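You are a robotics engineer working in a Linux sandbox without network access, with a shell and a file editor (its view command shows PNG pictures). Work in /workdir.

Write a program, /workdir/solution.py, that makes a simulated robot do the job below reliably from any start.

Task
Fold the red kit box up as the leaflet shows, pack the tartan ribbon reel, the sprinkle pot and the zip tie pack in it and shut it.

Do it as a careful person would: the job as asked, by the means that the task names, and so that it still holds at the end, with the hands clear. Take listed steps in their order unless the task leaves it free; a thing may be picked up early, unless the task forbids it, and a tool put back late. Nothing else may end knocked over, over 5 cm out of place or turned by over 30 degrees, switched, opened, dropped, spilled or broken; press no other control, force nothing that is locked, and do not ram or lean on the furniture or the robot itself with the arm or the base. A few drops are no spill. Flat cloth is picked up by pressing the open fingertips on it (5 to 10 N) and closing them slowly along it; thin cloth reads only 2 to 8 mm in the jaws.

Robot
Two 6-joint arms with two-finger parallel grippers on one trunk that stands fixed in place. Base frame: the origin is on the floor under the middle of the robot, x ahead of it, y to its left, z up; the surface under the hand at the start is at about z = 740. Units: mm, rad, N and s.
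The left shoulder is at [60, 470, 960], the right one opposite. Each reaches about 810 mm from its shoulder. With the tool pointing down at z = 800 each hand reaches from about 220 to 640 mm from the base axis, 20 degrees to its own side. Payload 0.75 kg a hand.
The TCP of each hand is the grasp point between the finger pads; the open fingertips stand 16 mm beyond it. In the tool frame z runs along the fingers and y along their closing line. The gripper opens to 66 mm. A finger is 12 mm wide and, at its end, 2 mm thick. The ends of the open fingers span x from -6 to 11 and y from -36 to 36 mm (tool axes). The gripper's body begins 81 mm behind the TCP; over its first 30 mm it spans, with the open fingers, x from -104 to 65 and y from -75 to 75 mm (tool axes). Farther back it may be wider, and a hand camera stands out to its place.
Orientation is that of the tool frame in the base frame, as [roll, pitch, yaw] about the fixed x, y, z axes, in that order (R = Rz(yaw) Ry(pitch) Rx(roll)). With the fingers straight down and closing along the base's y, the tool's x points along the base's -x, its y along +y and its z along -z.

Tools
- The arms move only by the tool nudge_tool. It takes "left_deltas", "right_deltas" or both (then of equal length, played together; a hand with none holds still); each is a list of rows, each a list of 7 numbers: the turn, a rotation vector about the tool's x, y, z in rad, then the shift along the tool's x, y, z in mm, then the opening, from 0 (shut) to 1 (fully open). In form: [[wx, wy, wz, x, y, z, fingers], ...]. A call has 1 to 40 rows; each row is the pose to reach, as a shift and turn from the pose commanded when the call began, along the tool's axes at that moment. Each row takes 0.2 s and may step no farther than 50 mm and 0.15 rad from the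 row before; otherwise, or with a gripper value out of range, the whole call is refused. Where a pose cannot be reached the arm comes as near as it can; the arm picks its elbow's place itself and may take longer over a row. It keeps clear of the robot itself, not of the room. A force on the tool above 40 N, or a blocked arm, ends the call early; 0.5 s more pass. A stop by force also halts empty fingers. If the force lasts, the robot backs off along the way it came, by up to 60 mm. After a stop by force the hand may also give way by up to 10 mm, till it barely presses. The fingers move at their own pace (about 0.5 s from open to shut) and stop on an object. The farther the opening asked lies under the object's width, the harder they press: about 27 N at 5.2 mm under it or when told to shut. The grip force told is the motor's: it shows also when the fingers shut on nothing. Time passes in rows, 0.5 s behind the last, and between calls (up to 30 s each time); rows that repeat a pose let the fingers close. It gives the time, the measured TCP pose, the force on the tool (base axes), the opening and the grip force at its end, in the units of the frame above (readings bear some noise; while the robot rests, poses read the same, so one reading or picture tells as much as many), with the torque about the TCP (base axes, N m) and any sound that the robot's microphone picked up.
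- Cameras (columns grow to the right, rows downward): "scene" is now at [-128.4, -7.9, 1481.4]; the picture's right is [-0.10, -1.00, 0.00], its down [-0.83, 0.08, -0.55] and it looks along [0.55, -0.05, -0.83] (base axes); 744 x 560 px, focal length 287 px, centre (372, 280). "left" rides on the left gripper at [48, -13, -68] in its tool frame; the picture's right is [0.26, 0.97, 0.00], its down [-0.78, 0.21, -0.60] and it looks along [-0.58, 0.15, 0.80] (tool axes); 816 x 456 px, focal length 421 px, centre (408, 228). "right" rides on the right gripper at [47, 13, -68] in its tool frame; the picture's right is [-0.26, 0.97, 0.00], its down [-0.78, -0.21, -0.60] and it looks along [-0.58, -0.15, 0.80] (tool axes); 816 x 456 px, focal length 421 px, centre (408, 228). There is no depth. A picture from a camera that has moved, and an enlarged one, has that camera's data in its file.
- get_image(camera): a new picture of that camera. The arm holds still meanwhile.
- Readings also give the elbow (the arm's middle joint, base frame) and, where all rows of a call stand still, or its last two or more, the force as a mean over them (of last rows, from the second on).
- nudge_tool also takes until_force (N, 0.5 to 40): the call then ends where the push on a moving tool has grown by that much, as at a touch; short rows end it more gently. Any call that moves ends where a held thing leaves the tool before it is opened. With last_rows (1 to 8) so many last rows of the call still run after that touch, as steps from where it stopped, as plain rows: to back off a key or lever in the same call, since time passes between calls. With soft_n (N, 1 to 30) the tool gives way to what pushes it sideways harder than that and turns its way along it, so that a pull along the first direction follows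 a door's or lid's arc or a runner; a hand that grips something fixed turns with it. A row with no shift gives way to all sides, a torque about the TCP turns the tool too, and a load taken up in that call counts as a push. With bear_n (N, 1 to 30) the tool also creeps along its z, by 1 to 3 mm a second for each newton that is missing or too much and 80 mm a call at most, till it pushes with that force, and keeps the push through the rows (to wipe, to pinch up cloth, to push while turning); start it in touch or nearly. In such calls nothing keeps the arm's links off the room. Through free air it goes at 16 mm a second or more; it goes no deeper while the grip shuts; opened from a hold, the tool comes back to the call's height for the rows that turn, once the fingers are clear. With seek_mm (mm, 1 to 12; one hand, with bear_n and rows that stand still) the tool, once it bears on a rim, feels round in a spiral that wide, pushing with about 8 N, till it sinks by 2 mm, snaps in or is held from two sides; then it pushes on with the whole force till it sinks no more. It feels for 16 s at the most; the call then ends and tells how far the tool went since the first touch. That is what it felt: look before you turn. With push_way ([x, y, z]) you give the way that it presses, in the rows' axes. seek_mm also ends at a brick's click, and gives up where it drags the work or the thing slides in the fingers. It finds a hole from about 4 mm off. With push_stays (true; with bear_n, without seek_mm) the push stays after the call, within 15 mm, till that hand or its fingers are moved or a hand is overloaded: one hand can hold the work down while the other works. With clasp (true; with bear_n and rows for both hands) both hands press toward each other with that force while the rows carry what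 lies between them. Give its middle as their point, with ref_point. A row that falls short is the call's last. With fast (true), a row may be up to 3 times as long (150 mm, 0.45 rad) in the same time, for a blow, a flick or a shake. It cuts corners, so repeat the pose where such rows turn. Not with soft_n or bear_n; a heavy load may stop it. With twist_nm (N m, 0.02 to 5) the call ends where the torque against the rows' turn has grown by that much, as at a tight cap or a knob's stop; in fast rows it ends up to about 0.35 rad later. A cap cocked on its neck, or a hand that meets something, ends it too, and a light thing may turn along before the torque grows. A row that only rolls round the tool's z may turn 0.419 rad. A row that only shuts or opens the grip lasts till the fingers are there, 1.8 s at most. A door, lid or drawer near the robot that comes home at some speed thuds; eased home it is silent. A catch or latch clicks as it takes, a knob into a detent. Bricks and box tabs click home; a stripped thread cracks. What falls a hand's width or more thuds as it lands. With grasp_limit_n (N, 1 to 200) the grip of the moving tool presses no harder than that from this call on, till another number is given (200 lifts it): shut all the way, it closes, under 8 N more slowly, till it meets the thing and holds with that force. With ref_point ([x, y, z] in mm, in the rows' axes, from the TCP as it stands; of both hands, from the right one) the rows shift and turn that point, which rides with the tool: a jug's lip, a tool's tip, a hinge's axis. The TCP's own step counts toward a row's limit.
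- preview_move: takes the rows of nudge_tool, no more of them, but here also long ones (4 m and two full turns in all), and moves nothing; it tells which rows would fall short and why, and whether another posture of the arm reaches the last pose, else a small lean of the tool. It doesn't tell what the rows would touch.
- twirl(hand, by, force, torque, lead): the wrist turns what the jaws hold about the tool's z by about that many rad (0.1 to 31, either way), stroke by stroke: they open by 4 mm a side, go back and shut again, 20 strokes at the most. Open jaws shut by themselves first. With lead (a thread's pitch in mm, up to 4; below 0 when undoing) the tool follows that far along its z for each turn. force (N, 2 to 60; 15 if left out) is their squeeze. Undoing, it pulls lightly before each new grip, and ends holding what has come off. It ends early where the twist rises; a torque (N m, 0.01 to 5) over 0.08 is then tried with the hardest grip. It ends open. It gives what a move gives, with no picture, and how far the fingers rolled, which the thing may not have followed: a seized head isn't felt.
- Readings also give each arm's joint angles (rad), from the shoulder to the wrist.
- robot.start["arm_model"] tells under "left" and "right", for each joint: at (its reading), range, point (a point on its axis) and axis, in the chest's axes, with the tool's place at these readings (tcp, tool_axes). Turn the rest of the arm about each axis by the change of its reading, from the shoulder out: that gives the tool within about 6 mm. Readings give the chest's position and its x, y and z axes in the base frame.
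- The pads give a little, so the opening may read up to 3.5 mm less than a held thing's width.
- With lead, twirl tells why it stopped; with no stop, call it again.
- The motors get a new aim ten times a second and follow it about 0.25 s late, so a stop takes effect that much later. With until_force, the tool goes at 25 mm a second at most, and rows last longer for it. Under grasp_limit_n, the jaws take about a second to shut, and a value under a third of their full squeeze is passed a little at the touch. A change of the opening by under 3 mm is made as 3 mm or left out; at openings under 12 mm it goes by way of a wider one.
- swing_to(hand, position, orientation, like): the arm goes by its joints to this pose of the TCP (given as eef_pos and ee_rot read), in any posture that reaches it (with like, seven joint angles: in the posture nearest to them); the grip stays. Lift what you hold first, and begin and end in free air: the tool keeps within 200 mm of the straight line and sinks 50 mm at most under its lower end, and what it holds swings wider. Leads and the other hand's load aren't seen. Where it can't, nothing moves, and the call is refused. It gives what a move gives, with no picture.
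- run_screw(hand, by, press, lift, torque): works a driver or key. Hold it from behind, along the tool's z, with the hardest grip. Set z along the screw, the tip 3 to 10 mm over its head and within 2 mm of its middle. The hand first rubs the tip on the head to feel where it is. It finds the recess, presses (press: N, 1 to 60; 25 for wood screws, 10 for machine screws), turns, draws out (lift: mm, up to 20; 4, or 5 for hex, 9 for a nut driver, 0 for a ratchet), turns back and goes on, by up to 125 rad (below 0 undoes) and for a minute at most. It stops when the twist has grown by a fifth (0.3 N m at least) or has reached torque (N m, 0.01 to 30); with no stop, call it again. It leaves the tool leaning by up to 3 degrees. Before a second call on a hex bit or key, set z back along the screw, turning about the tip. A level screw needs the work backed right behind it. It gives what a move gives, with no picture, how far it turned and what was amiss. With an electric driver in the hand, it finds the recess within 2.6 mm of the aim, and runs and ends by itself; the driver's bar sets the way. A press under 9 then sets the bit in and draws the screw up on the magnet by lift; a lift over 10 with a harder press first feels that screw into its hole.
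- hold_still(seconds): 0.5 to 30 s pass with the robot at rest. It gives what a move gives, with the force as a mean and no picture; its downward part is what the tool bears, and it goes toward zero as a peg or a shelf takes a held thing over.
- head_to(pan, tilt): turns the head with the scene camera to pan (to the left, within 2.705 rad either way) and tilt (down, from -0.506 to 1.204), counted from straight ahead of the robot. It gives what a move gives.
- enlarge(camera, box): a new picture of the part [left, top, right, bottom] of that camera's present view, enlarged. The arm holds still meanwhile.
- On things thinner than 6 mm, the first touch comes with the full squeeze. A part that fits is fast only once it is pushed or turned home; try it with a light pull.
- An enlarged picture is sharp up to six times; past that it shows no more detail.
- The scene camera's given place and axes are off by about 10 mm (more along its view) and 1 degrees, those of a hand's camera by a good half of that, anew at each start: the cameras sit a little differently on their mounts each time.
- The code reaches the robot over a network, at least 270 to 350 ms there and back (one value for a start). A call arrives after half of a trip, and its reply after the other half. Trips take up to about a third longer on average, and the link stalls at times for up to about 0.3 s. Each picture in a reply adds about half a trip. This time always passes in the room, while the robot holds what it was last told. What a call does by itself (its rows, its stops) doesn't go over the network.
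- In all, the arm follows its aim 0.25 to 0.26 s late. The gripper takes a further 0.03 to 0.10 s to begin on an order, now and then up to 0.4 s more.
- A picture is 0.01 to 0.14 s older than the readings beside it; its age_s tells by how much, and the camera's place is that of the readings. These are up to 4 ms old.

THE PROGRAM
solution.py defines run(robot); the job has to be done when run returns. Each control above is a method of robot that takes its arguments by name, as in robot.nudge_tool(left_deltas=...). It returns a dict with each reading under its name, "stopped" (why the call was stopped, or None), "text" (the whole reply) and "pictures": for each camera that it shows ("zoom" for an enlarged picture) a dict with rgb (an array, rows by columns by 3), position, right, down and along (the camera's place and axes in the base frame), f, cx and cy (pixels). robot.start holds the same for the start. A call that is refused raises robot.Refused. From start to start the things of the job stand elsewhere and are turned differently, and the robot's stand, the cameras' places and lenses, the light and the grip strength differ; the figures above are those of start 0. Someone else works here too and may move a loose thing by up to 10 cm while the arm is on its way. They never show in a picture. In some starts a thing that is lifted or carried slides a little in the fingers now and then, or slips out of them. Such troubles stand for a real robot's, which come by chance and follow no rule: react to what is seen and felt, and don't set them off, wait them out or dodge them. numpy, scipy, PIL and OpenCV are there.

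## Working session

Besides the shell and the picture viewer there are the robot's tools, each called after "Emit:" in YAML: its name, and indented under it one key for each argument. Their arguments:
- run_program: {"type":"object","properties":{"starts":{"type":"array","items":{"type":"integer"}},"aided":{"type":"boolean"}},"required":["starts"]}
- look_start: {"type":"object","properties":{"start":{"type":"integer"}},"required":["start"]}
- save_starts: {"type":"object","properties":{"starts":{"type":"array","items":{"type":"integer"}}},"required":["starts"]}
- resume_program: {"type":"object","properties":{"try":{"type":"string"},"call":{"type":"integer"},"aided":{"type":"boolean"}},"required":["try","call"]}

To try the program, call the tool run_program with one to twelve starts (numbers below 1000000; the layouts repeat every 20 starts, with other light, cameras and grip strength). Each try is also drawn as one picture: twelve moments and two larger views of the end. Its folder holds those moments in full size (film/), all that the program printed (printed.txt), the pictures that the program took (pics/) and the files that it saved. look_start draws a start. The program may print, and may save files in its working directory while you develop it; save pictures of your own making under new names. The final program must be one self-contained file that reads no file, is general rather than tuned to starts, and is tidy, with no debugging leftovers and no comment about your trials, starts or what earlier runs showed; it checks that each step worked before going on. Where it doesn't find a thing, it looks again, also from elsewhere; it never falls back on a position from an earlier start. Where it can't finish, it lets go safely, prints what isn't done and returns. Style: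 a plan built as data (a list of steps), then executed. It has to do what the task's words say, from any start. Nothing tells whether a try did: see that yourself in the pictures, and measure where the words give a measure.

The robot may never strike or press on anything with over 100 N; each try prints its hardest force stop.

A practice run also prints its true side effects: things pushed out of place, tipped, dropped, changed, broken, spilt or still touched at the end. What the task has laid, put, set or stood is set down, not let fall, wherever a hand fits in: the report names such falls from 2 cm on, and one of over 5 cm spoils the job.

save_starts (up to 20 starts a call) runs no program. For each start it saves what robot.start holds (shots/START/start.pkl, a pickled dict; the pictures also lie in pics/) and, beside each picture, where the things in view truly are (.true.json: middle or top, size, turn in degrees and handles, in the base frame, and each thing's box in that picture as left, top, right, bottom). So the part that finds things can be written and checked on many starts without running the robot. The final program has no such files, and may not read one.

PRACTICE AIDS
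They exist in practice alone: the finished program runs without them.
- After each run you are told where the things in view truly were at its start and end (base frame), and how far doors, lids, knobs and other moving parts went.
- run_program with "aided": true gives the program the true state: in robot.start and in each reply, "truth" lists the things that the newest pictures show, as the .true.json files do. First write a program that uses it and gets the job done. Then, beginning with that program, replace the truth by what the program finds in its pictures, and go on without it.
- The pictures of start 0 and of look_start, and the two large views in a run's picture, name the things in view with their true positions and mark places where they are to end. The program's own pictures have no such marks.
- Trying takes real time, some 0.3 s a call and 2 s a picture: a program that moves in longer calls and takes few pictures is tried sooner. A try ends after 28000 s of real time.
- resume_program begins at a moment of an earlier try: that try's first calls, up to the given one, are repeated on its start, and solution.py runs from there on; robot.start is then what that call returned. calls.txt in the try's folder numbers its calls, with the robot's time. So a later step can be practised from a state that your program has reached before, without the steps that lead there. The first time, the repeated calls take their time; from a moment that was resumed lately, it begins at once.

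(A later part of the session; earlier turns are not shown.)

```bash
cd /workdir; ls -R runs/002_start9 | head -60; cat runs/002_start9/calls.txt; head -c 1800 runs/002_start9/printed.txt
```

```text
runs/002_start9:
calls.txt
film
film.png
pics
printed.txt
solution.py

runs/002_start9/film:
00_0s.png
01_0s.png
02_0s.png
03_4s.png
04_4s.png
05_4s.png
06_4s.png
07_4s.png
08_4s.png
09_7s.png
10_7s.png
11_7s.png

runs/002_start9/pics:
000_left.json
000_left.png
000_right.json
000_right.png
000_scene.json
000_scene.png
003_scene.json
003_scene.png
004_zoom.json
004_zoom.png
005_zoom.json
005_zoom.png
006_zoom.json
006_zoom.png
007_zoom.json
007_zoom.png
008_zoom.json
008_zoom.png
1 2.3 s swing_to
2 4.0 s swing_to
3 4.4 s get_image
4 4.9 s enlarge
5 5.4 s enlarge
6 6.0 s enlarge
7 6.5 s enlarge
8 7.0 s enlarge
t: 0.0
left_eef_pos: [413.5, 272.2, 1000.8]
left_ee_rot: [3.135, -0.008, 3.14]
left_wrist_force: [-0.4, -0.5, -0.5]
left_torque: [0.02, 0.04, 0.0]
left_opening: 66.0
left_grasp_force: 0.1
left_joint angles: [0.511, 0.175, 0.0, 1.546, 0.0, 1.433, 0.51]
left_elbow: [157.1, 416.0, 1244.9]
right_eef_pos: [329.8, -128.1, 990.5]
right_ee_rot: [-3.131, -0.007, -3.14]
right_wrist_force: [0.4, -0.1, -0.1]
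right_torque: [0.05, 0.03, 0.01]
right_opening: 66.0
right_grasp_force: 0.0
right_joint angles: [0.902, 0.284, 0.0, 1.424, 0.0, 1.447, 0.901]
right_elbow: [147.1, -359.1, 1231.1]
chest position: [-0.1, 0.0, 959.9]
chest axes: [[1.0, 0.0, 0.0], [0.0, 1.0, 0.0], [0.0, 0.0, 1.0]]
head pan, tilt: [0.241, 0.93]
t: 2.3
left_eef_pos: [413.6, 272.1, 1000.8]
left_ee_rot: [3.136, -0.009, 3.14]
left_wrist_force: [1.3, -0.8, 1.7]
left_torque: [0.11, 0.14, 0.02]
left_opening: 66.0
left_grasp_force: 0.1
left_joint angles: [0.511, 0.175, 0.0, 1.546, 0.0, 1.433, 0.51]
left_elbow: [157.1, 416.0, 1244.9]
right_eef_pos: [333.6, -560.8, 1042.9]
right_ee_rot: [3.136, -0.019, 3.14]
right_wrist_force: [9.0, -1.8, 2.7]
right_torque: [-0.14, -0.27, -0.01]
right_opening: 66.0
right_grasp_force: 0.1
right_joint angles: [-0.319, -0.218, 0.0, 1.868, 0.0, 1.513, -0.319]
right_elbow: [53.0, -468.1, 1265.8]
chest position: [-0.1, 0.0, 959.9]
chest axes: [[1.0, -0.0001, 0.0], [0.0001, 1.0, 0.0], [0.0, 0.0, 1.0]]
head pan, tilt: [0.241, 0.93]
t: 4.0
left_eef_pos: [333.6, 479.3, 1043.6]
left_ee_rot: [3.14, -0.019, 3.136]
left_wrist_force: [8.7, 0.1, 2.2]
left_torque: [0.03, -0.21, 0.0]
left_opening: 66.0
left_grasp_force: 0.0
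left_joint angles: [-0.031, -0.265, 0.0, 1.909, -0.002, 1.518, -0.037]
left_elbow: [39.0, 469.0, 1265.2]
right_eef_pos: [333.1, -560.9, 1042.7]
right_ee_rot: [3.135, -0.019, 3.14]
right_wri
```

View /workdir/runs/002_start9/film.png

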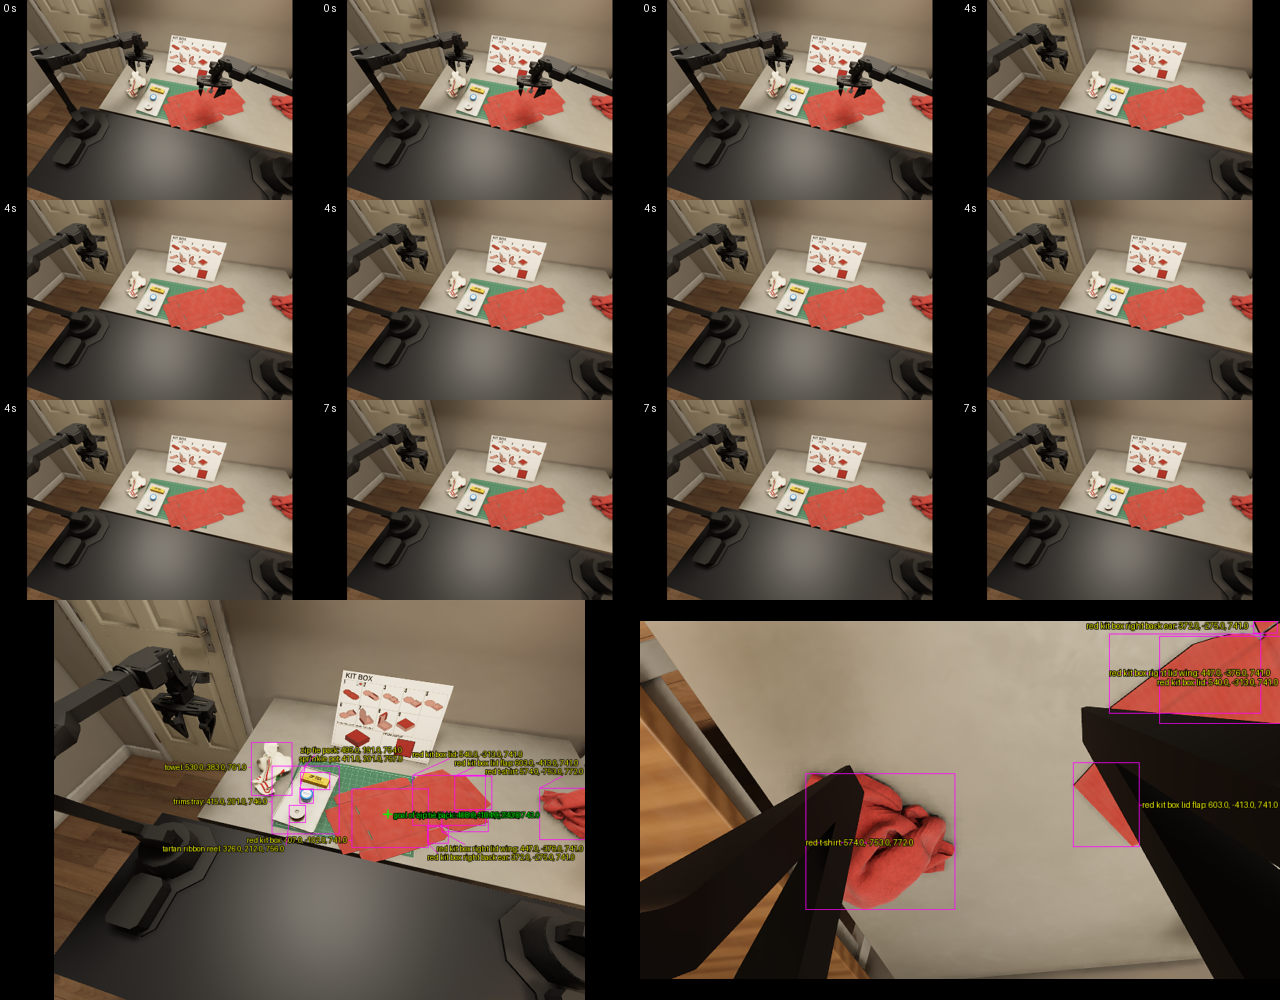

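View /workdir/runs/002_start9/pics/004_zoom.png

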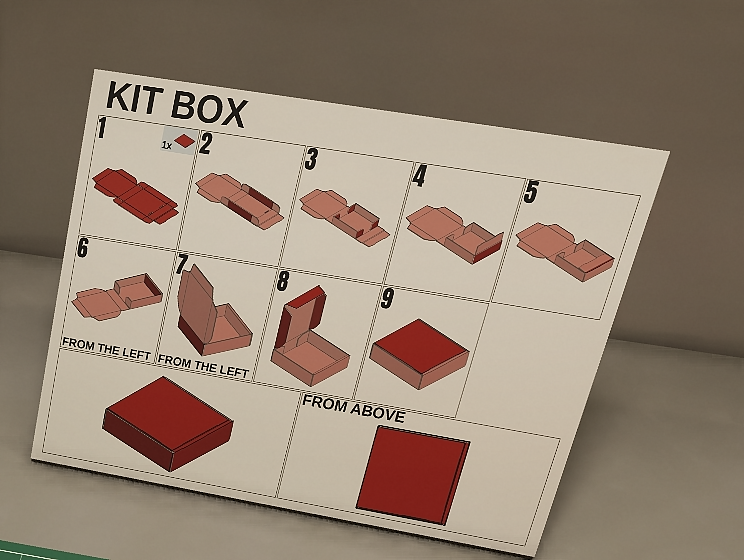

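View /workdir/runs/002_start9/pics/005_zoom.png

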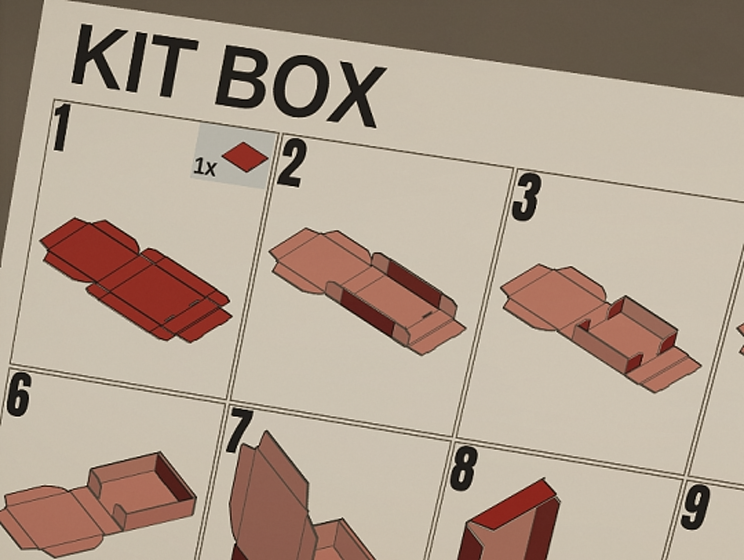

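View /workdir/runs/002_start9/pics/006_zoom.png

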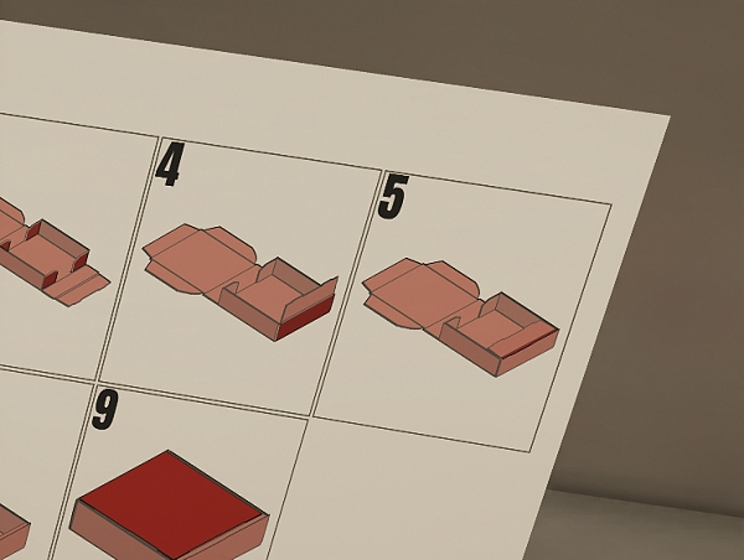

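View /workdir/runs/002_start9/pics/007_zoom.png

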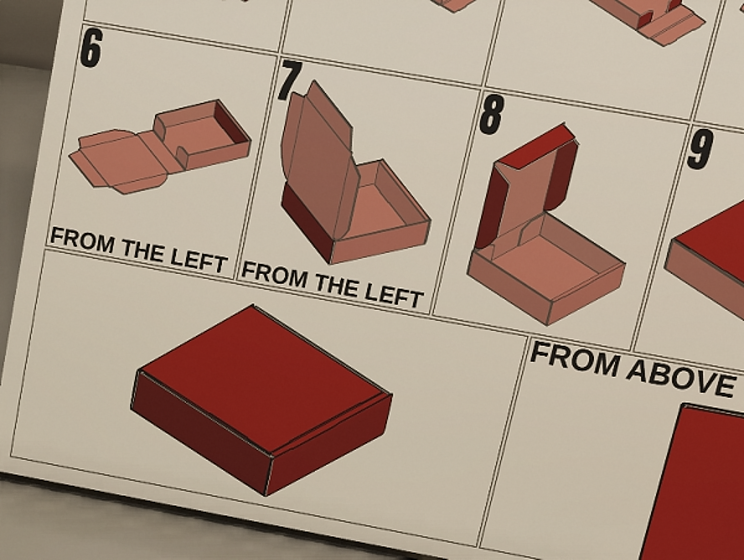

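View /workdir/runs/002_start9/pics/008_zoom.png

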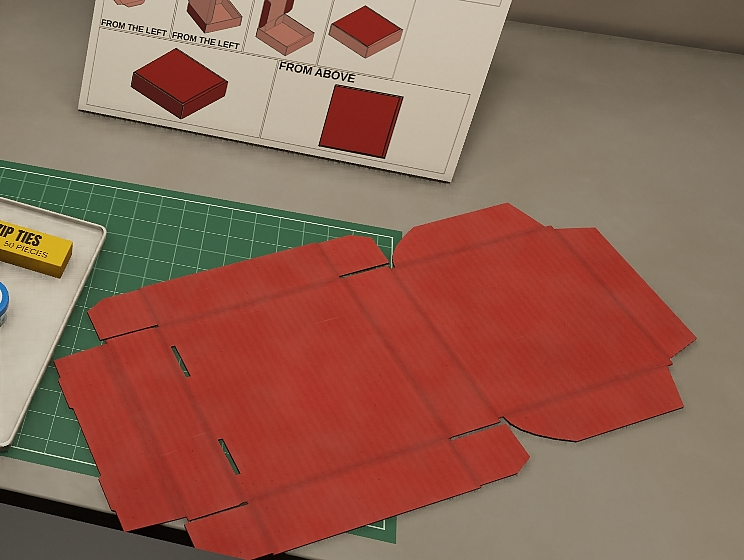

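```bash
cd /workdir; pip list 2>/dev/null | head -40; which gcc g++ cc; cat > geo_truth.py <<'EOF'
import json,glob,numpy as np,collections
D=collections.defaultdict(list)
for i in range(20):
    T={}
    for f in glob.glob(f'shots/{i}/pics/*.true.json'):
        for t in json.load(open(f))['things']: T[t['name']]=t
    b=T['red kit box']; c=np.array(b['centre'][:2]); a=np.radians(b['yaw'])
    # refine yaw from the far pivots
    num=[];
    for n in ['inner wall','wall top','front wall','lid','lid flap','back wall']:
        t=T.get('red kit box '+n)
        if t:
            for k in ['centre','pivot']:
                num.append(np.array(t[k][:2]))
    num.append(c)
    P=np.array(num); m=P.mean(0); u,s,vt=np.linalg.svd(P-m); ey=vt[0]
    if ey@[-np.sin(a),np.cos(a)]<0: ey=-ey
    ex=np.array([ey[1],-ey[0]])
    for n,t in T.items():
        if n.startswith('red kit box '):
            for k in ['centre','pivot','top']:
                if k in t: D[n,k].append([(np.array(t[k][:2])-c)@ex,(np.array(t[k][:2])-c)@ey])
            if 'handles' in t: D[n,'handle'].append([(np.array(t['handles'][0][:2])-c)@ex,(np.array(t['handles'][0][:2])-c)@ey])
        elif n in('leaflet','trims tray'):
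            D[n,'c%d'%i].append([(np.array(t['centre'][:2])-c)@ex,(np.array(t['centre'][:2])-c)@ey])
for k in sorted(D): print(k,len(D[k]),np.mean(D[k],0).round(1),np.std(D[k],0).round(1) if len(D[k])>1 else '')
EOF
python3 geo_truth.py
```

```text
('leaflet', 'c19') 1 [-267.6  -17.4] 
('leaflet', 'c4') 1 [-339.3  -13.2] 
('red kit box back wall', 'centre') 20 [-1.000e-01  1.272e+02] [0.4 0.4]
('red kit box back wall', 'pivot') 20 [ -0.  101.7] [0.4 0.5]
('red kit box front wall', 'centre') 19 [-1.000e-01 -1.274e+02] [0.4 0.5]
('red kit box front wall', 'pivot') 19 [ 1.000e-01 -1.017e+02] [0.3 0.4]
('red kit box inner wall', 'centre') 19 [  -0.  -184.6] [0.4 0.3]
('red kit box inner wall', 'handle') 19 [   0.  -201.6] [0.4 0.4]
('red kit box inner wall', 'pivot') 19 [   0.  -159.5] [0.4 0.4]
('red kit box inside', 'top') 20 [-0.1  1.6] [0.4 0.5]
('red kit box left back ear', 'centre') 12 [-122.2  126.7] [0.4 0.3]
('red kit box left back ear', 'handle') 12 [-111.8  148.6] [0.3 0.5]
('red kit box left back ear', 'pivot') 12 [-122.8   98.2] [0.5 0.6]
('red kit box left front ear', 'centre') 18 [-122.  -127.6] [0.4 0.4]
('red kit box left front ear', 'handle') 18 [-111.8 -150.2] [0.4 0.3]
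('red kit box left front ear', 'pivot') 18 [-122.8  -98.4] [0.5 0.4]
('red kit box left lid wing', 'centre') 2 [-112.4  252.9] [0.6 0. ]
('red kit box left lid wing', 'handle') 2 [-127.2  264.5] [0.2 0. ]
('red kit box left lid wing', 'pivot') 2 [-91.9 249.3] [0.  0.2]
('red kit box left side', 'centre') 20 [-122.2    0. ] [0.4 0.5]
('red kit box left side', 'pivot') 20 [-96.4   0. ] [0.5 0.5]
('red kit box lid', 'centre') 4 [  0.3 249. ] [0.2 0.4]
('red kit box lid', 'pivot') 4 [  0.3 152.7] [0.4 0.5]
('red kit box right back ear', 'centre') 12 [121.8 127.1] [0.4 0.5]
('red kit box right back ear', 'handle') 12 [117.6 148.8] [0.4 0.5]
('red kit box right back ear', 'pivot') 12 [122.6  98.2] [0.3 0.4]
('red kit box right front ear', 'centre') 18 [ 122.  -127.5] [0.4 0.3]
('red kit box right front ear', 'handle') 18 [ 117.7 -150.1] [0.3 0.4]
('red kit box right front ear', 'pivot') 18 [122.9 -98.2] [0.3 0.5]
('red kit box right lid wing', 'centre') 1 [112.  253.2] 
('red kit box right lid wing', 'handle') 1 [126.7 264.6] 
('red kit box right lid wing', 'pivot') 1 [ 92.1 249.7] 
('red kit box right side', 'centre') 18 [122.1  -0. ] [0.3 0.4]
('red kit box right side', 'pivot') 18 [96.5  0.2] [0.3 0.4]
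('red kit box wall top', 'centre') 19 [-1.000e-01 -1.561e+02] [0.4 0.3]
('red kit box wall top', 'pivot') 19 [ 1.000e-01 -1.526e+02] [0.4 0.4]
('trims tray', 'c0') 1 [ -73.3 -373.1] 
('trims tray', 'c1') 1 [  86.2 -355.7] 
('trims tray', 'c10') 1 [   3.  -385.2] 
('trims tray', 'c11') 1 [  30.9 -319.9] 
('trims tray', 'c12') 1 [ -68.8 -383.9] 
('trims tray', 'c13') 1 [  46.  -311.8] 
('trims tray', 'c14') 1 [ -27.2 -307.8] 
('trims tray', 'c15') 1 [ -95.5 -299.5] 
('trims tray', 'c16') 1 [  21.9 -349.5] 
('trims tray', 'c17') 1 [  39.7 -339.2] 
('trims tray', 'c18') 1 [ 210.8 -329. ] 
('trims tray', 'c19') 1 [ -15.9 -364.6] 
('trims tray', 'c2') 1 [-240.3 -310.5] 
('trims tray', 'c3') 1 [  53.7 -322.5] 
('trims tray', 'c4') 1 [ -40.4 -356. ] 
('trims tray', 'c5') 1 [ -21.3 -313.5] 
('trims tray', 'c6') 1 [  61.1 -308.7] 
('trims tray', 'c7') 1 [  15.8 -376.1] 
('trims tray', 'c8') 1 [-109.9 -331.6] 
('trims tray', 'c9') 1 [-167.9 -252.4] which: no gcc in (/usr/local/sbin:/usr/local/bin:/usr/sbin:/usr/bin:/sbin:/bin)
which: no g++ in (/usr/local/sbin:/usr/local/bin:/usr/sbin:/usr/bin:/sbin:/bin)
which: no cc in (/usr/local/sbin:/usr/local/bin:/usr/sbin:/usr/bin:/sbin:/bin)
```

```bash
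cd /workdir; mkdir -p dev; cat > dev/kin.py <<'EOF'
import numpy as np
from scipy.spatial.transform import Rotation as Rot
SIGN={'left':-1.0,'right':1.0}
LO=np.array([-3.054,-1.815,0.035,-3.054,-1.832,-3.054]); HI=np.array([3.054,1.221,3.106,3.054,2.199,3.054])
TOOL=np.array([[0,0,1.],[0,1,0],[-1,0,0]])
def rx(a): c,s=np.cos(a),np.sin(a); return np.array([[1,0,0],[0,c,-s],[0,s,c]])
def ry(a): c,s=np.cos(a),np.sin(a); return np.array([[c,0,s],[0,1,0],[-s,0,c]])
def rz(a): c,s=np.cos(a),np.sin(a); return np.array([[c,-s,0],[s,c,0],[0,0,1]])
def pose(R,p):
    T=np.eye(4); T[:3,:3]=R; T[:3,3]=p; return T
def fk(hand,q,full=False):
    s=SIGN[hand]; o=np.array([60,-470*s,960.])
    R0=rz(s*q[0]); R1=R0@ry(q[1]); e=o+R1@[60,0,300.]
    R2=R1@ry(q[2]-np.pi/2); w=e+R2@[300,0,0.]
    R3=R2@rx(s*q[3]); R4=R3@ry(q[4]); R5=R4@rx(s*q[5])
    T=pose(R5@TOOL,w+R5@[200.,0,0])
    if full:
        return T,np.array([o,o,e,w,w,w]),np.array([[0,0,s],R0[:,1],R0[:,1],s*R2[:,0],R3[:,1],s*R4[:,0]])
    return T
def q6(r,hand): return np.array(r[hand+'_joint angles'])[[0,1,3,4,5,6]]
def read_pose(r,hand): return pose(Rot.from_euler('xyz',r[hand+'_ee_rot']).as_matrix(),r[hand+'_eef_pos'])
EOF
cat > dev/t1.py <<'EOF'
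import sys; sys.path.insert(0,'dev')
from kin import *
import pickle
for i in range(0,20,2):
    s=pickle.load(open(f'shots/{i}/start.pkl','rb'))
    for h in SIGN:
        T=fk(h,q6(s,h)); M=read_pose(s,h); p=s['pictures'][h]
        C=pose(np.array([p['right'],p['down'],p['along']]).T,p['position'])
        L=np.linalg.inv(M)@C
        print(i,h,(M[:3,3]-T[:3,3]).round(1),np.degrees(Rot.from_matrix(M[:3,:3]@T[:3,:3].T).as_rotvec()).round(2),L[:3,3].round(1),L[:3,2].round(3),p['f'],p['rgb'].shape)
    p=s['pictures']['scene']; print(p['position'],p['f'],p['rgb'].shape,s['head pan, tilt'])
EOF
python3 dev/t1.py
cat > solution.py <<'EOF'
import numpy as np, time
def run(robot):
    t=time.time()
    r=robot.swing_to(hand='left',position=[330,480,1050],orientation=[3.14,0,3.14])
    print(time.time()-t); t=time.time()
    r=robot.nudge_tool(right_deltas=[[0,0,0,0,0,10,1]])
    print(time.time()-t, list(r.keys()), list(r['pictures'].keys())); t=time.time()
    print(r['text'])
    r=robot.nudge_tool(right_deltas=[[0,0,0,0,0,10,1]],left_deltas=[[0,0,0,0,0,10,1]])
    print(time.time()-t, list(r['pictures'].keys())); t=time.time()
    r=robot.hold_still(seconds=0.5)
    print(time.time()-t, list(r['pictures'].keys())); t=time.time()
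    r=robot.get_image(camera='scene')
    print(time.time()-t, list(r.keys())); t=time.time()
    r=robot.enlarge(camera='right',box=[0,0,408,228])
    print(time.time()-t, list(r.keys()), {k:v for k,v in r['pictures']['zoom'].items() if k!='rgb'}); t=time.time()
    r=robot.preview_move(right_deltas=[[0,0,0,0,0,10,1],[0,0,0,-600,0,10,1]])
    print(time.time()-t, r); t=time.time()
    r=robot.head_to(pan=0,tilt=1.0)
    print(time.time()-t, list(r['pictures'].keys())); t=time.time()
    print([a for a in dir(robot) if not a.startswith('_')])
EOF
```

```text
0 left [-0.2  0.   0.3] [ 0.04 -0.12  0.02] [ 46.9 -13.4 -67.4] [-0.577  0.154  0.802] 421.3 (456, 816, 3)
0 right [ 0.1 -0.2  0.2] [-0.04 -0.06 -0.02] [ 48.8  11.4 -67.7] [-0.578 -0.151  0.802] 421.3 (456, 816, 3)
[-128.4   -7.9 1481.4] 287.4 (560, 744, 3) [-0.099, 0.984]
2 left [-0.5  0.2  0.3] [-0.1  -0.06  0.05] [ 47.8 -10.8 -67.9] [-0.576  0.153  0.803] 421.3 (456, 816, 3)
2 right [ 0.3 -0.4  0.5] [ 0.01 -0.05 -0.14] [ 45.9  13.3 -67.7] [-0.576 -0.153  0.803] 421.3 (456, 816, 3)
[-124.2   14.5 1487.1] 352.5 (560, 744, 3) [0.175, 0.913]
4 left [-0.1  0.3 -0. ] [ 0.06 -0.06  0.08] [ 49.1 -13.1 -67.8] [-0.576  0.153  0.803] 421.3 (456, 816, 3)
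4 right [ 0.2 -0.9  0.6] [-0.1  -0.07 -0.1 ] [ 48.5  14.4 -67.7] [-0.578 -0.152  0.802] 421.3 (456, 816, 3)
[-140.     3.7 1470.2] 361.0 (560, 744, 3) [0.056, 1.134]
6 left [-0.1  0.1  0.5] [-0.03 -0.12  0.02] [ 47.2 -13.8 -68. ] [-0.576  0.153  0.803] 421.3 (456, 816, 3)
6 right [ 0.2 -0.5 -0.2] [-0.05 -0.05 -0.09] [ 50.1  11.8 -67.8] [-0.576 -0.153  0.803] 421.3 (456, 816, 3)
[-133.2  -12.2 1477. ] 348.8 (560, 744, 3) [-0.164, 1.04]
8 left [-0.3  0.2  0. ] [0.09 0.08 0.02] [ 48.5 -12.2 -67.6] [-0.577  0.153  0.803] 421.3 (456, 816, 3)
8 right [-0.4 -0.4  0.2] [-0.02  0.02 -0.01] [ 47.8  14.3 -67.8] [-0.576 -0.153  0.803] 421.3 (456, 816, 3)
[-123.4    3.  1486.7] 333.4 (560, 744, 3) [0.037, 0.918]
10 left [-0.3 -0.1 -0. ] [ 0.02 -0.04  0.03] [ 47.2 -13.7 -68. ] [-0.577  0.151  0.802] 421.3 (456, 816, 3)
10 right [ 0.1 -0.2  0.5] [ 0.11 -0.12 -0.14] [ 49.6  11.9 -68. ] [-0.576 -0.155  0.803] 421.3 (456, 816, 3)
[-128.5    8.2 1481.3] 347.7 (560, 744, 3) [0.103, 0.984]
12 left [-0.   0.   0.4] [ 0.01 -0.04  0.03] [ 48.5 -11.5 -67.7] [-0.577  0.153  0.803] 421.3 (456, 816, 3)
12 right [-0.6 -0.1 -0.2] [-0.    0.03  0.  ] [ 46.2  14.1 -67.9] [-0.577 -0.153  0.803] 421.3 (456, 816, 3)
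[-116.2    3.9 1496.5] 298.5 (560, 744, 3) [0.044, 0.805]
14 left [-0.5  0.3 -0. ] [ 0.04 -0.03  0.01] [ 46.1 -12.2 -67.8] [-0.577  0.153  0.803] 421.3 (456, 816, 3)
14 right [-0.  -0.6  0.8] [-0.01 -0.17 -0.11] [ 46.3  10.5 -68.1] [-0.575 -0.154  0.803] 421.3 (456, 816, 3)
[-143.3   20.5 1470.2] 286.4 (560, 744, 3) [0.311, 1.136]
16 left [-0.8  0.5 -0.3] [0.12 0.08 0.15] [ 48.7 -13.8 -67.7] [-0.577  0.151  0.803] 421.3 (456, 816, 3)
16 right [-0.4  0.   0.8] [0.01 0.01 0.04] [ 49.4  14.3 -67.5] [-0.578 -0.153  0.802] 421.3 (456, 816, 3)
[-133.9   12.  1476.4] 381.9 (560, 744, 3) [0.164, 1.049]
18 left [-0.5  0.6  0.4] [ 0.03 -0.05  0.14] [ 46.9 -11.5 -67.7] [-0.578  0.151  0.802] 421.3 (456, 816, 3)
18 right [-0.2 -0.   0.6] [-0.05 -0.12 -0.04] [ 45.7  11.8 -68.1] [-0.577 -0.153  0.802] 421.3 (456, 816, 3)
[-129.1   15.5 1481.8] 311.4 (560, 744, 3) [0.195, 0.979]
```

Emit:
run_program:
  starts: [14]

```text
start 14: the program ran to its end; ended at 8 s after 8 calls; force stops 0; side effects: none; picture: runs/003_start14/film.png
truly, at the start (base frame, mm): red kit box middle [374.0, -83.0, 741.0], turned -180.0 degrees; tartan ribbon reel middle [309.0, 228.0, 756.0], turned -92.0 degrees; red kit box inside top [374.0, -85.0, 743.0], turned -180.0 degrees; sprinkle pot middle [394.0, 225.0, 757.0], turned -92.0 degrees; zip tie pack middle [479.0, 222.0, 754.0], turned -92.0 degrees; towel middle [480.0, 433.0, 761.0], its own corners [[614.0, 447.0, 742.0], [541.0, 495.0, 741.0], [345.0, 369.0, 763.0], [471.0, 448.0, 783.0]], 21% lying open; trims tray middle [399.0, 225.0, 746.0], turned -92.0 degrees; red kit box front wall middle [373.0, 44.0, 741.0], turned to -0.0 degrees (shut 90.0, open 0.0); red kit box right side middle [252.0, -84.0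, 741.0], turned to 0.0 degrees (shut 90.0, open 0.0); red kit box wall top middle [373.0, 73.0, 741.0], turned to -0.0 degrees (shut 90.0, open 0.0); red kit box right front ear middle [251.0, 44.0, 741.0], turned to -0.0 degrees (shut 90.0, open 0.0); red kit box left side middle [496.0, -83.0, 741.0], turned to 0.0 degrees (shut 90.0, open 0.0); red kit box inner wall middle [373.0, 101.0, 741.0], turned to 0.0 degrees (shut 90.0, open 0.0); red kit box back wall middle [375.0, -211.0, 741.0], turned to -0.0 degrees (shut 90.0, open 0.0); red kit box left front ear middle [495.0, 45.0, 741.0], turned to -0.0 degrees (shut 90.0, open 0.0); red kit box right back ear middle [253.0, -211.0, 741.0], turned to 0.0 degrees (shut 90.0, open 0.0)
truly, at the end (base frame, mm): red kit box middle [374.0, -83.0, 741.0], turned -180.0 degrees; tartan ribbon reel middle [309.0, 228.0, 756.0], turned -92.0 degrees; red kit box inside top [374.0, -85.0, 743.0], turned -180.0 degrees; sprinkle pot middle [394.0, 225.0, 757.0], turned -92.0 degrees; zip tie pack middle [479.0, 222.0, 754.0], turned -92.0 degrees; red kit box front wall middle [373.0, 44.0, 741.0], turned to -0.0 degrees (shut 90.0, open 0.0); red kit box right side middle [252.0, -84.0, 741.0], turned to 0.0 degrees (shut 90.0, open 0.0); red kit box wall top middle [373.0, 73.0, 741.0], turned to -0.0 degrees (shut 90.0, open 0.0); red kit box right front ear middle [251.0, 44.0, 741.0], turned to -0.0 degrees (shut 90.0, open 0.0); red kit box left side middle [496.0, -83.0, 741.0], turned to 0.0 degrees (shut 90.0, open 0.0); red kit box inner wall middle [373.0, 101.0, 741.0], turned to 0.0 degrees (shut 90.0, open 0.0); red kit box back wall middle [375.0, -211.0, 741.0], turned to -0.0 degrees (shut 90.0,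 open 0.0); red kit box left front ear middle [495.0, 45.0, 741.0], turned to -0.0 degrees (shut 90.0, open 0.0); towel middle [480.0, 433.0, 761.0], its own corners [[614.0, 447.0, 742.0], [541.0, 495.0, 741.0], [345.0, 369.0, 763.0], [471.0, 448.0, 783.0]], 21% lying open; red kit box right back ear middle [253.0, -211.0, 741.0], turned to 0.0 degrees (shut 90.0, open 0.0); red kit box left back ear middle [497.0, -209.0, 741.0], turned to 0.0 degrees (shut 90.0, open 0.0)
truly, parts that move: red kit box front wall turns from 90 (shut) to 0 (open) degrees: -0 at the start, -0 to -0 on the way, -0 at the end; red kit box right side turns from 90 (shut) to 0 (open) degrees: 0 at the start, 0 to 0 on the way, 0 at the end; red kit box wall top turns from 90 (shut) to 0 (open) degrees: -0 at the start, -0 to -0 on the way, -0 at the end; red kit box right front ear turns from 90 (shut) to 0 (open) degrees: -0 at the start, -0 to -0 on the way, -0 at the end; red kit box left side turns from 90 (shut) to 0 (open) degrees: 0 at the start, 0 to 0 on the way, 0 at the end; red kit box inner wall turns from 90 (shut) to 0 (open) degrees: 0 at the start, 0 to 0 on the way, 0 at the end; red kit box back wall turns from 90 (shut) to 0 (open) degrees: -0 at the start, -0 to -0 on the way, -0 at the end; red kit box left front ear turns from 90 (shut) to 0 (open) degrees: -0 at the start, -0 to -0 on the way, -0 at the end
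1.0107495784759521
0.6503534317016602 ['stopped', 'text', 't', 'left_eef_pos', 'left_ee_rot', 'left_wrist_force', 'left_torque', 'left_opening', 'left_grasp_force', 'left_joint angles', 'left_elbow', 'right_eef_pos', 'right_ee_rot', 'right_wrist_force', 'right_torque', 'right_opening', 'right_grasp_force', 'right_joint angles', 'right_elbow', "right joints allow a turn about the tool's z of", 'chest position', 'chest axes', 'head pan, tilt', 'pictures'] []
t: 2.5
left_eef_pos: [331.9, 479.5, 1043.0]
left_ee_rot: [3.142, -0.023, 3.14]
left_wrist_force: [6.9, 0.0, 0.6]
left_torque: [-0.08, -0.23, 0.0]
left_opening: 65.9
left_grasp_force: 0.0
left_joint angles: [-0.033, -0.269, 0.0, 1.915, -0.002, 1.52, -0.035]
left_elbow: [37.9, 469.1, 1264.8]
right_eef_pos: [350.9, -45.9, 1013.5]
right_ee_rot: [-3.122, -0.016, -3.142]
right_wrist_force: [8.0, 11.5, 5.1]
right_torque: [-0.2, 0.1, -0.05]
right_opening: 65.9
right_grasp_force: 0.1
right_joint angles: [0.969, 0.62, 0.0, 0.806, 0.003, 1.742, 0.967]
right_elbow: [186.1, -287.1, 1170.2]
right joints allow a turn about the tool's z of: [2.094, -4.014]
chest position: [-0.0, 0.1, 959.9]
chest axes: [[1.0, 0.0, 0.0], [0.0, 1.0, 0.0], [0.0, 0.0, 1.0]]
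head pan, tilt: [0.311, 1.136]
0.6813991069793701 []
0.7972977161407471 []
0.7818224430084229 ['stopped', 'text', 'taken', 'pictures']
0.7907793521881104 ['stopped', 'text', '2.00 times; it has an f, cx and cy of its own', 'pictures'] {'position': array([ 306.1,  -33.6, 1068.2]), 'right': array([ 0.2567,  0.9661, -0.028 ]), 'down': array([ 0.7871, -0.1921,  0.5861]), 'along': array([ 0.5609, -0.1725, -0.8098]), 'f': 842.6, 'cx': 816.0, 'cy': 456.0, 'age_s': 0.034}
0.4019651412963867 {'stopped': None, 'text': 'right hand would fall short: row 2 (row 2: the arm is stretched; short by 532.0 mm and 0.0 rad; no clear posture reaches the last pose from here)', 'right hand would fall short': 'row 2 (row 2: the arm is stretched; short by 532.0 mm and 0.0 rad; no clear posture reaches the last pose from here)', 'pictures': {}}
0.9983136653900146 []
['Refused', 'start']
```

```bash
cd /workdir; cat > dev/base0.py <<'EOF'
import pickle
def inv(T):
    o=np.eye(4); o[:3,:3]=T[:3,:3].T; o[:3,3]=-T[:3,:3].T@T[:3,3]; return o
DOWN=np.diag([-1.,1,-1])
def orient(yaw=0,lean=0,toward=0):
    """tool pointing down, turned by yaw (deg), its tip leaned by lean deg toward the heading 'toward'"""
    t=np.radians(toward)
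    return Rot.from_rotvec(np.radians(lean)*np.array([np.sin(t),-np.cos(t),0])).as_matrix()@rz(np.radians(yaw))@DOWN
class Rig:
    def __init__(s,robot):
        s.robot=robot; s.r=robot.start; s.cmd={h:read_pose(s.r,h) for h in SIGN}; s.grip={h:1.0 for h in SIGN}; s.log=[]
    def swing(s,h,T):
        s.r=s.robot.swing_to(hand=h,position=[float(v) for v in T[:3,3]],orientation=[float(v) for v in Rot.from_matrix(T[:3,:3]).as_euler('xyz')]); s.cmd[h]=T.copy()
    def move(s,h,T,grip=None,step=30,turn=0.12,hold=0,**kw):
        D=inv(s.cmd[h])@T; w=Rot.from_matrix(D[:3,:3]).as_rotvec(); d=D[:3,3]
        n=int(max(1,np.ceil(np.linalg.norm(d)/step),np.ceil(np.linalg.norm(w)/turn)))
        if grip is not None: s.grip[h]=grip
        rows=[[*map(float,w*k/n),*map(float,d*k/n),s.grip[h]] for k in range(1,n+1)]
        rows+=[rows[-1]]*hold
        s.r=s.robot.nudge_tool(**{h+'_deltas':rows},**kw); s.cmd[h]=T.copy()
        if s.r['stopped']: print('stopped',s.r['stopped'])
    def shot(s,cam,tag='',box=None):
        r=s.robot.get_image(camera=cam) if box is None else s.robot.enlarge(camera=cam,box=[int(v) for v in box])
        p=list(r['pictures'].values())[0]
        s.log.append(dict(tag=tag,cam=cam,box=box,pic=p,r={k:v for k,v in s.r.items() if k not in('pictures','text')},cmd={h:T.copy() for h,T in s.cmd.items()},truth=r.get('truth')))
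        return p
    def save(s): pickle.dump(s.log,open('log.pkl','wb'))
def project(p,X):
    d=np.asarray(X)-p['position']; z=d@p['along']
    return np.stack([p['cx']+p['f']*(d@p['right'])/z,p['cy']+p['f']*(d@p['down'])/z],-1)
EOF
cat > dev/e1.py <<'EOF'
def run(robot):
    g=Rig(robot); rng=np.random.default_rng(0)
    sc=robot.start['pictures']['scene']
    PL=pose(DOWN,[330,480,1050]); PR=pose(DOWN,[330,-560,1050])
    g.swing('left',PL); g.swing('right',PR)
    g.shot('scene','all')
    c=project(sc,[374,-170,740]); g.shot('scene','blank',[c[0]-120,c[1]-90,c[0]+120,c[1]+90])
    for y in (30,-170,-370):
        c=project(sc,[374,y,740]); g.shot('scene','blank',[c[0]-70,c[1]-52,c[0]+70,c[1]+53])
    for h,P in (('right',PR),('left',PL)):
        n=0
        while n<26:
            y=rng.uniform(-380,50) if h=='right' else rng.uniform(-150,80)
            p=np.array([rng.uniform(250,440),y,rng.uniform(790,930)])
            R=orient(rng.uniform(-110,110),rng.uniform(0,35),rng.uniform(0,360))
            T=pose(R,p); C=T@[48,0,-68,1]; a=R@[-0.58,0,0.8]
            hit=C[:3]+a*(740-C[2])/a[2]
            w=p-200*R[:,2]
            if not(240<hit[0]<520 and -450<hit[1]<110) or np.linalg.norm(w-[60,-470*SIGN[h],960])>580 or w[0]<230 or w[0]>470: continue
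            n+=1
            g.move(h,pose(g.cmd[h][:3,:3],[*g.cmd[h][:2,3],930]))
            g.move(h,pose(R,[p[0],p[1],930]),hold=0)
            g.move(h,T,hold=2,grip=[1.0,0.0,0.5][n%3])
            g.shot(h,'cal')
            M=read_pose(g.r,h); print(h,n,(M[:3,3]-p).round(1),np.degrees(Rot.from_matrix(M[:3,:3]@R.T).as_rotvec()).round(1),g.r[h+'_wrist_force'],g.r[h+'_opening'])
        g.move(h,pose(g.cmd[h][:3,:3],[*g.cmd[h][:2,3],950]))
        g.move(h,P)
    # gripper portraits
    for h in ('right',):
        for k,(yaw,lean,tw,op) in enumerate([(0,35,180,1),(0,35,180,0),(90,35,180,1),(90,35,180,0),(-90,35,180,0),(170,35,180,1),(0,60,0,1)]):
            p=np.array([250,-50,930.]); T=pose(orient(yaw,lean,tw),p)
            if k==0: g.move(h,pose(DOWN,p))
            if tw==0: T[:3,3]=[430,-50,900]
            g.move(h,T,hold=4,grip=op)
            c=project(sc,T[:3,3]-50*T[:3,2]); g.shot('scene','grip',[c[0]-80,c[1]-60,c[0]+80,c[1]+60])
    g.save()
EOF
cat dev/kin.py dev/base0.py dev/e1.py > solution.py
```

```text
(no output)
```

Emit:
run_program:
  starts: [14]

```text
start 14: the program ran to its end; ended at 376 s after 234 calls; force stops 0; side effects: none; picture: runs/004_start14/film.png
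truly, at the start (base frame, mm): red kit box middle [374.0, -83.0, 741.0], turned -180.0 degrees; tartan ribbon reel middle [309.0, 228.0, 756.0], turned -92.0 degrees; red kit box inside top [374.0, -85.0, 743.0], turned -180.0 degrees; sprinkle pot middle [394.0, 225.0, 757.0], turned -92.0 degrees; zip tie pack middle [479.0, 222.0, 754.0], turned -92.0 degrees; towel middle [480.0, 433.0, 761.0], its own corners [[614.0, 447.0, 742.0], [541.0, 495.0, 741.0], [345.0, 369.0, 763.0], [471.0, 448.0, 783.0]], 21% lying open; trims tray middle [399.0, 225.0, 746.0], turned -92.0 degrees; red kit box front wall middle [373.0, 44.0, 741.0], turned to -0.0 degrees (shut 90.0, open 0.0); red kit box right side middle [252.0, -84.0, 741.0], turned to 0.0 degrees (shut 90.0, open 0.0); red kit box wall top middle [373.0, 73.0, 741.0], turned to -0.0 degrees (shut 90.0, open 0.0); red kit box right front ear middle [251.0, 44.0, 741.0], turned to -0.0 degrees (shut 90.0, open 0.0); red kit box left side middle [496.0, -83.0, 741.0], turned to 0.0 degrees (shut 90.0, open 0.0); red kit box inner wall middle [373.0, 101.0, 741.0], turned to 0.0 degrees (shut 90.0, open 0.0); red kit box back wall middle [375.0, -211.0, 741.0], turned to -0.0 degrees (shut 90.0, open 0.0); red kit box left front ear middle [495.0, 45.0, 741.0], turned to -0.0 degrees (shut 90.0, open 0.0); red kit box right back ear middle [253.0, -211.0, 741.0], turned to 0.0 degrees (shut 90.0, open 0.0)
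truly, at the end (base frame, mm): red kit box middle [374.0, -83.0, 741.0], turned -180.0 degrees; tartan ribbon reel middle [309.0, 228.0, 756.0], turned -92.0 degrees; red kit box inside top [374.0, -85.0, 743.0], turned -180.0 degrees; sprinkle pot middle [394.0, 225.0, 757.0], turned -92.0 degrees; zip tie pack middle [479.0, 222.0, 754.0], turned -92.0 degrees; towel middle [480.0, 433.0, 761.0], its own corners [[614.0, 447.0, 742.0], [541.0, 495.0, 741.0], [345.0, 369.0, 763.0], [471.0, 448.0, 783.0]], 21% lying open; trims tray middle [399.0, 225.0, 746.0], turned -92.0 degrees; leaflet middle [682.0, -47.0, 873.0], turned -91.0 degrees
truly, parts that move: red kit box front wall turns from 90 (shut) to 0 (open) degrees: -0 at the start, -0 to -0 on the way, -0 at the end; red kit box right side turns from 90 (shut) to 0 (open) degrees: 0 at the start, 0 to 0 on the way, 0 at the end; red kit box wall top turns from 90 (shut) to 0 (open) degrees: -0 at the start, -0 to -0 on the way, -0 at the end; red kit box right front ear turns from 90 (shut) to 0 (open) degrees: -0 at the start, -0 to -0 on the way, -0 at the end; red kit box left side turns from 90 (shut) to 0 (open) degrees: 0 at the start, 0 to 0 on the way, 0 at the end; red kit box inner wall turns from 90 (shut) to 0 (open) degrees: 0 at the start, 0 to 0 on the way, 0 at the end; red kit box back wall turns from 90 (shut) to 0 (open) degrees: -0 at the start, -0 to -0 on the way, -0 at the end; red kit box left front ear turns from 90 (shut) to 0 (open) degrees: -0 at the start, -0 to -0 on the way, -0 at the end
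, -6.1] 33.0
right 15 [-63.6 -19.   44.4] [ 86.   -9.9 135.9] [10.8, 2.6, -6.7] 65.9
right 16 [ 49.4 166.4  43. ] [ -83.9   43.7 -142.6] [10.7, 3.3, -6.1] 0.0
right 17 [  58.6 -237.2   -7. ] [ 71.6  -5.4 101.3] [14.0, 2.8, -6.3] 33.0
right 18 [ 105.  -182.2   36.7] [ 67.2 -82.3 136.1] [14.2, 4.1, -5.1] 65.9
right 19 [  5.1   3.9 123.9] [ -72.7   77.7 -136.5] [14.1, 2.3, -1.5] 0.0
right 20 [214.  -85.1  66.9] [ -62.9   80.7 -140.5] [7.5, -0.2, 1.6] 33.0
right 21 [  38.6 -231.4  147.4] [ -7.   99.4 -63.1] [12.5, 2.5, -2.5] 65.9
right 22 [ 107.2 -114.7   68.1] [ 32.7  63.3 -67.4] [3.6, 0.3, 1.9] 0.0
right 23 [-59.8 124.3 212. ] [ 32.9  62.8 -67.2] [2.3, -0.1, 4.3] 33.0
right 24 [  4.7  85.5 202.2] [ 32.4  63.6 -67.6] [8.4, 0.2, 3.6] 65.9
right 25 [182.2 -88.6 112.7] [ 31.8  63.8 -68. ] [22.9, 5.3, 0.6] 0.0
right 26 [-127.7  116.   171.7] [ 33.7  62.  -66.3] [2.0, 0.1, 4.1] 33.0
left 1 [-2.9  2.  -4.2] [0.2 0.7 0.2] [1.1, -1.1, 4.7] 0.0
left 2 [ -2.    1.6 -19.9] [ 2.2  1.4 -0.3] [6.7, -9.3, -0.6] 33.0
left 3 [-0.3  1.1 -5. ] [0.7 0.2 0.3] [1.1, -2.1, 3.2] 65.9
left 4 [ 0.3  1.3 -1.7] [0.4 0.1 0.2] [1.2, -1.1, 3.0] 0.0
left 5 [-0.8  2.5 -3.9] [0.2 0.3 0.2] [2.0, -2.9, 2.9] 33.0
left 6 [ 0.  -0.1 -1.1] [ 0.5  0.4 -0.4] [0.3, -1.9, 3.9] 65.9
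left 7 [-1.1  0.3 -2.3] [ 0.3  0.3 -0. ] [0.2, -2.0, 2.9] 0.0
left 8 [-0.1 -0.1 -5.7] [0.7 0.5 0.1] [2.3, -2.8, 3.4] 33.0
left 9 [-0.2  2.1 -4.1] [ 0.2  0.2 -0.2] [1.4, -1.8, 4.3] 65.9
left 10 [-0.1  0.4 -3.3] [ 0.8  0.2 -0.2] [1.6, -0.7, 4.2] 0.0
left 11 [ 0.5  0.7 -4.2] [0.4 0.1 0. ] [0.3, -1.4, 3.5] 33.0
left 12 [-0.5  2.4 -4.7] [0.6 0.2 0.2] [2.2, -1.6, 3.3] 65.9
left 13 [ -1.8   3.9 -24.2] [2.4 1.3 0.3] [4.6, -7.4, -1.6] 0.0
left 14 [-0.7  0.3 -2.6] [ 0.3  0.1 -0.4] [0.5, -1.6, 3.1] 33.0
left 15 [ 0.6  0.8 -2.5] [ 0.6  0.4 -0.1] [2.1, -0.6, 4.5] 65.9
left 16 [ 1.2 -0.  -0.2] [0.2 0.3 0.1] [0.3, -1.4, 3.8] 0.0
left 17 [-0.   2.5 -2.7] [0.5 0.3 0. ] [1.2, -0.8, 3.0] 33.0
left 18 [-1.8  1.  -2.1] [ 0.6  0.2 -0.1] [1.1, -1.2, 3.4] 65.9
left 19 [ 0.3  0.9 -2.9] [0.4 0.2 0.2] [0.8, -2.1, 4.3] 0.0
left 20 [ 0.3  1.5 -2.6] [0.4 0.3 0.2] [1.3, -0.9, 3.6] 33.0
left 21 [-0.3 -0.4 -2.6] [ 0.2  0.1 -0.2] [0.4, -1.1, 4.4] 65.9
left 22 [-0.7  2.3 -3.7] [0.3 0.  0. ] [1.7, -2.3, 3.2] 0.0
left 23 [-1.2  0.2 -2.6] [0.4 0.4 0.1] [1.0, -1.5, 4.0] 33.0
left 24 [-2.2  1.9 -3.6] [ 0.5  0.3 -0.1] [1.1, -1.5, 3.1] 65.9
left 25 [-1.9  1.2 -5.9] [0.4 0.3 0. ] [2.3, -2.0, 3.1] 0.0
left 26 [ -2.2   1.5 -13.6] [ 1.2  0.9 -0.2] [5.1, -5.0, 0.1] 33.0
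```

```bash
cd /workdir; head -16 runs/004_start14/printed.txt; ls runs/004_start14; python3 -c "
import pickle,numpy as np
L=pickle.load(open('runs/004_start14/log.pkl','rb'))
import sys; sys.path.insert(0,'dev')
from kin import *
for e in L[5:21]:
    print(q6(e['r'],'right'),e['cmd']['right'][:3,3].round(), e['r']['right_eef_pos'])
"
```

```text
right 1 [-0.  -1.8 -2.9] [-0.5  0.4 -0.5] [1.9, 1.9, 4.2] 0.0
right 2 [ 0.2  0.3 -0.4] [-0.3  0.2  0.1] [1.6, 1.4, 2.6] 33.0
right 3 [   4.7 -101.6   -3.9] [ 30.3  41.1 113.5] [-6.6, -7.2, -0.8] 65.9
right 4 [  -0.3 -134.7   96.5] [ 33.4   2.7 175.2] [2.4, 1.6, 2.5] 0.0
right 5 [-59.  -42.6  83.8] [-48.7   3.2 -99.7] [6.7, 5.2, 2.2] 33.0
right 6 [ 39.3 -59.7  40.6] [ -50.1   -8.  -130. ] [11.7, 10.0, -1.4] 65.9
right 7 [79.7 73.8 30.6] [ -36.1   15.8 -116.7] [13.0, 11.3, -1.7] 0.0
right 8 [61.4 16.3 32.3] [ -36.    15.5 -116.8] [10.2, 6.9, -3.7] 33.0
right 9 [-88.5  96.8  94.1] [ -4.1  45.7 -57.8] [13.2, 7.4, -1.4] 65.9
right 10 [-19.5 -28.3  81. ] [ 40.8  30.5 117.8] [12.7, 7.2, 0.9] 0.0
right 11 [-45.5  92.8  79.3] [ 36.3  -1.1 141. ] [7.7, 3.6, 3.7] 33.0
right 12 [  39.5 -173.6   74.5] [-20.7  64.4 -45.5] [9.3, 4.6, -0.9] 65.9
right 13 [ 13.3 -65.3 148.4] [-33.4  53.4 -85. ] [11.2, 3.0, 2.3] 0.0
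right 14 [  95.3 -223.7   12.9] [-33.9  53.7 -84.9] [12.9, 3.0, -6.1] 33.0
right 15 [-63.6 -19.   44.4] [ 86.   -9.9 135.9] [10.8, 2.6, -6.7] 65.9
right 16 [ 49.4 166.4  43. ] [ -83.9   43.7 -142.6] [10.7, 3.3, -6.1] 0.0
calls.txt
film
film.png
log.pkl
pics
printed.txt
solution.py
[ 0.981  0.414  1.766 -0.6    0.773 -0.288] [ 389. -119.  866.] [388.6, -120.9, 863.2]
[ 0.728  0.557  1.773 -0.086  1.218  2.213] [ 330. -251.  794.] [330.5, -250.8, 793.6]
[ 0.787  0.389  1.548 -0.056  1.623  3.061] [ 323. -115.  930.] [327.6, -217.0, 925.7]
[ 0.789  0.398  1.602 -0.051  1.553  3.06 ] [324. -84. 809.] [323.6, -218.7, 905.4]
[ 0.744  0.429  1.216 -0.075  1.927  3.061] [ 419. -171.  921.] [360.0, -213.7, 1004.6]
[0.675 0.695 1.236 0.204 1.808 1.593] [ 314. -124.  845.] [353.5, -184.2, 885.4]
[0.703 0.761 1.115 0.222 1.852 1.627] [ 279. -235.  853.] [358.3, -161.7, 883.6]
[0.565 0.679 1.47  0.422 1.527 2.274] [ 288. -206.  803.] [349.1, -189.7, 835.0]
[0.623 0.553 1.325 0.305 1.847 3.061] [ 429. -294.  841.] [340.5, -197.4, 935.2]
[0.532 0.548 1.213 0.274 1.986 3.026] [ 390. -202.  890.] [370.1, -230.0, 970.6]
[0.527 0.606 1.028 0.281 2.094 3.049] [ 435. -316.  915.] [389.3, -223.2, 993.9]
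[0.52  0.607 1.035 0.283 2.115 3.056] [347. -54. 920.] [386.9, -227.7, 994.6]
[0.297 0.307 1.33  0.522 2.18  1.852] [ 332. -232.  925.] [345.1, -297.2, 1073.6]
[0.291 0.944 1.339 0.826 1.791 2.677] [293.   2. 807.] [388.2, -221.8, 820.3]
[0.309 0.85  1.48  0.824 1.789 2.487] [ 423. -205.  796.] [359.3, -224.2, 840.4]
[0.332 0.867 1.414 0.846 1.794 2.569] [ 319. -376.  801.] [368.8, -209.3, 844.0]
```

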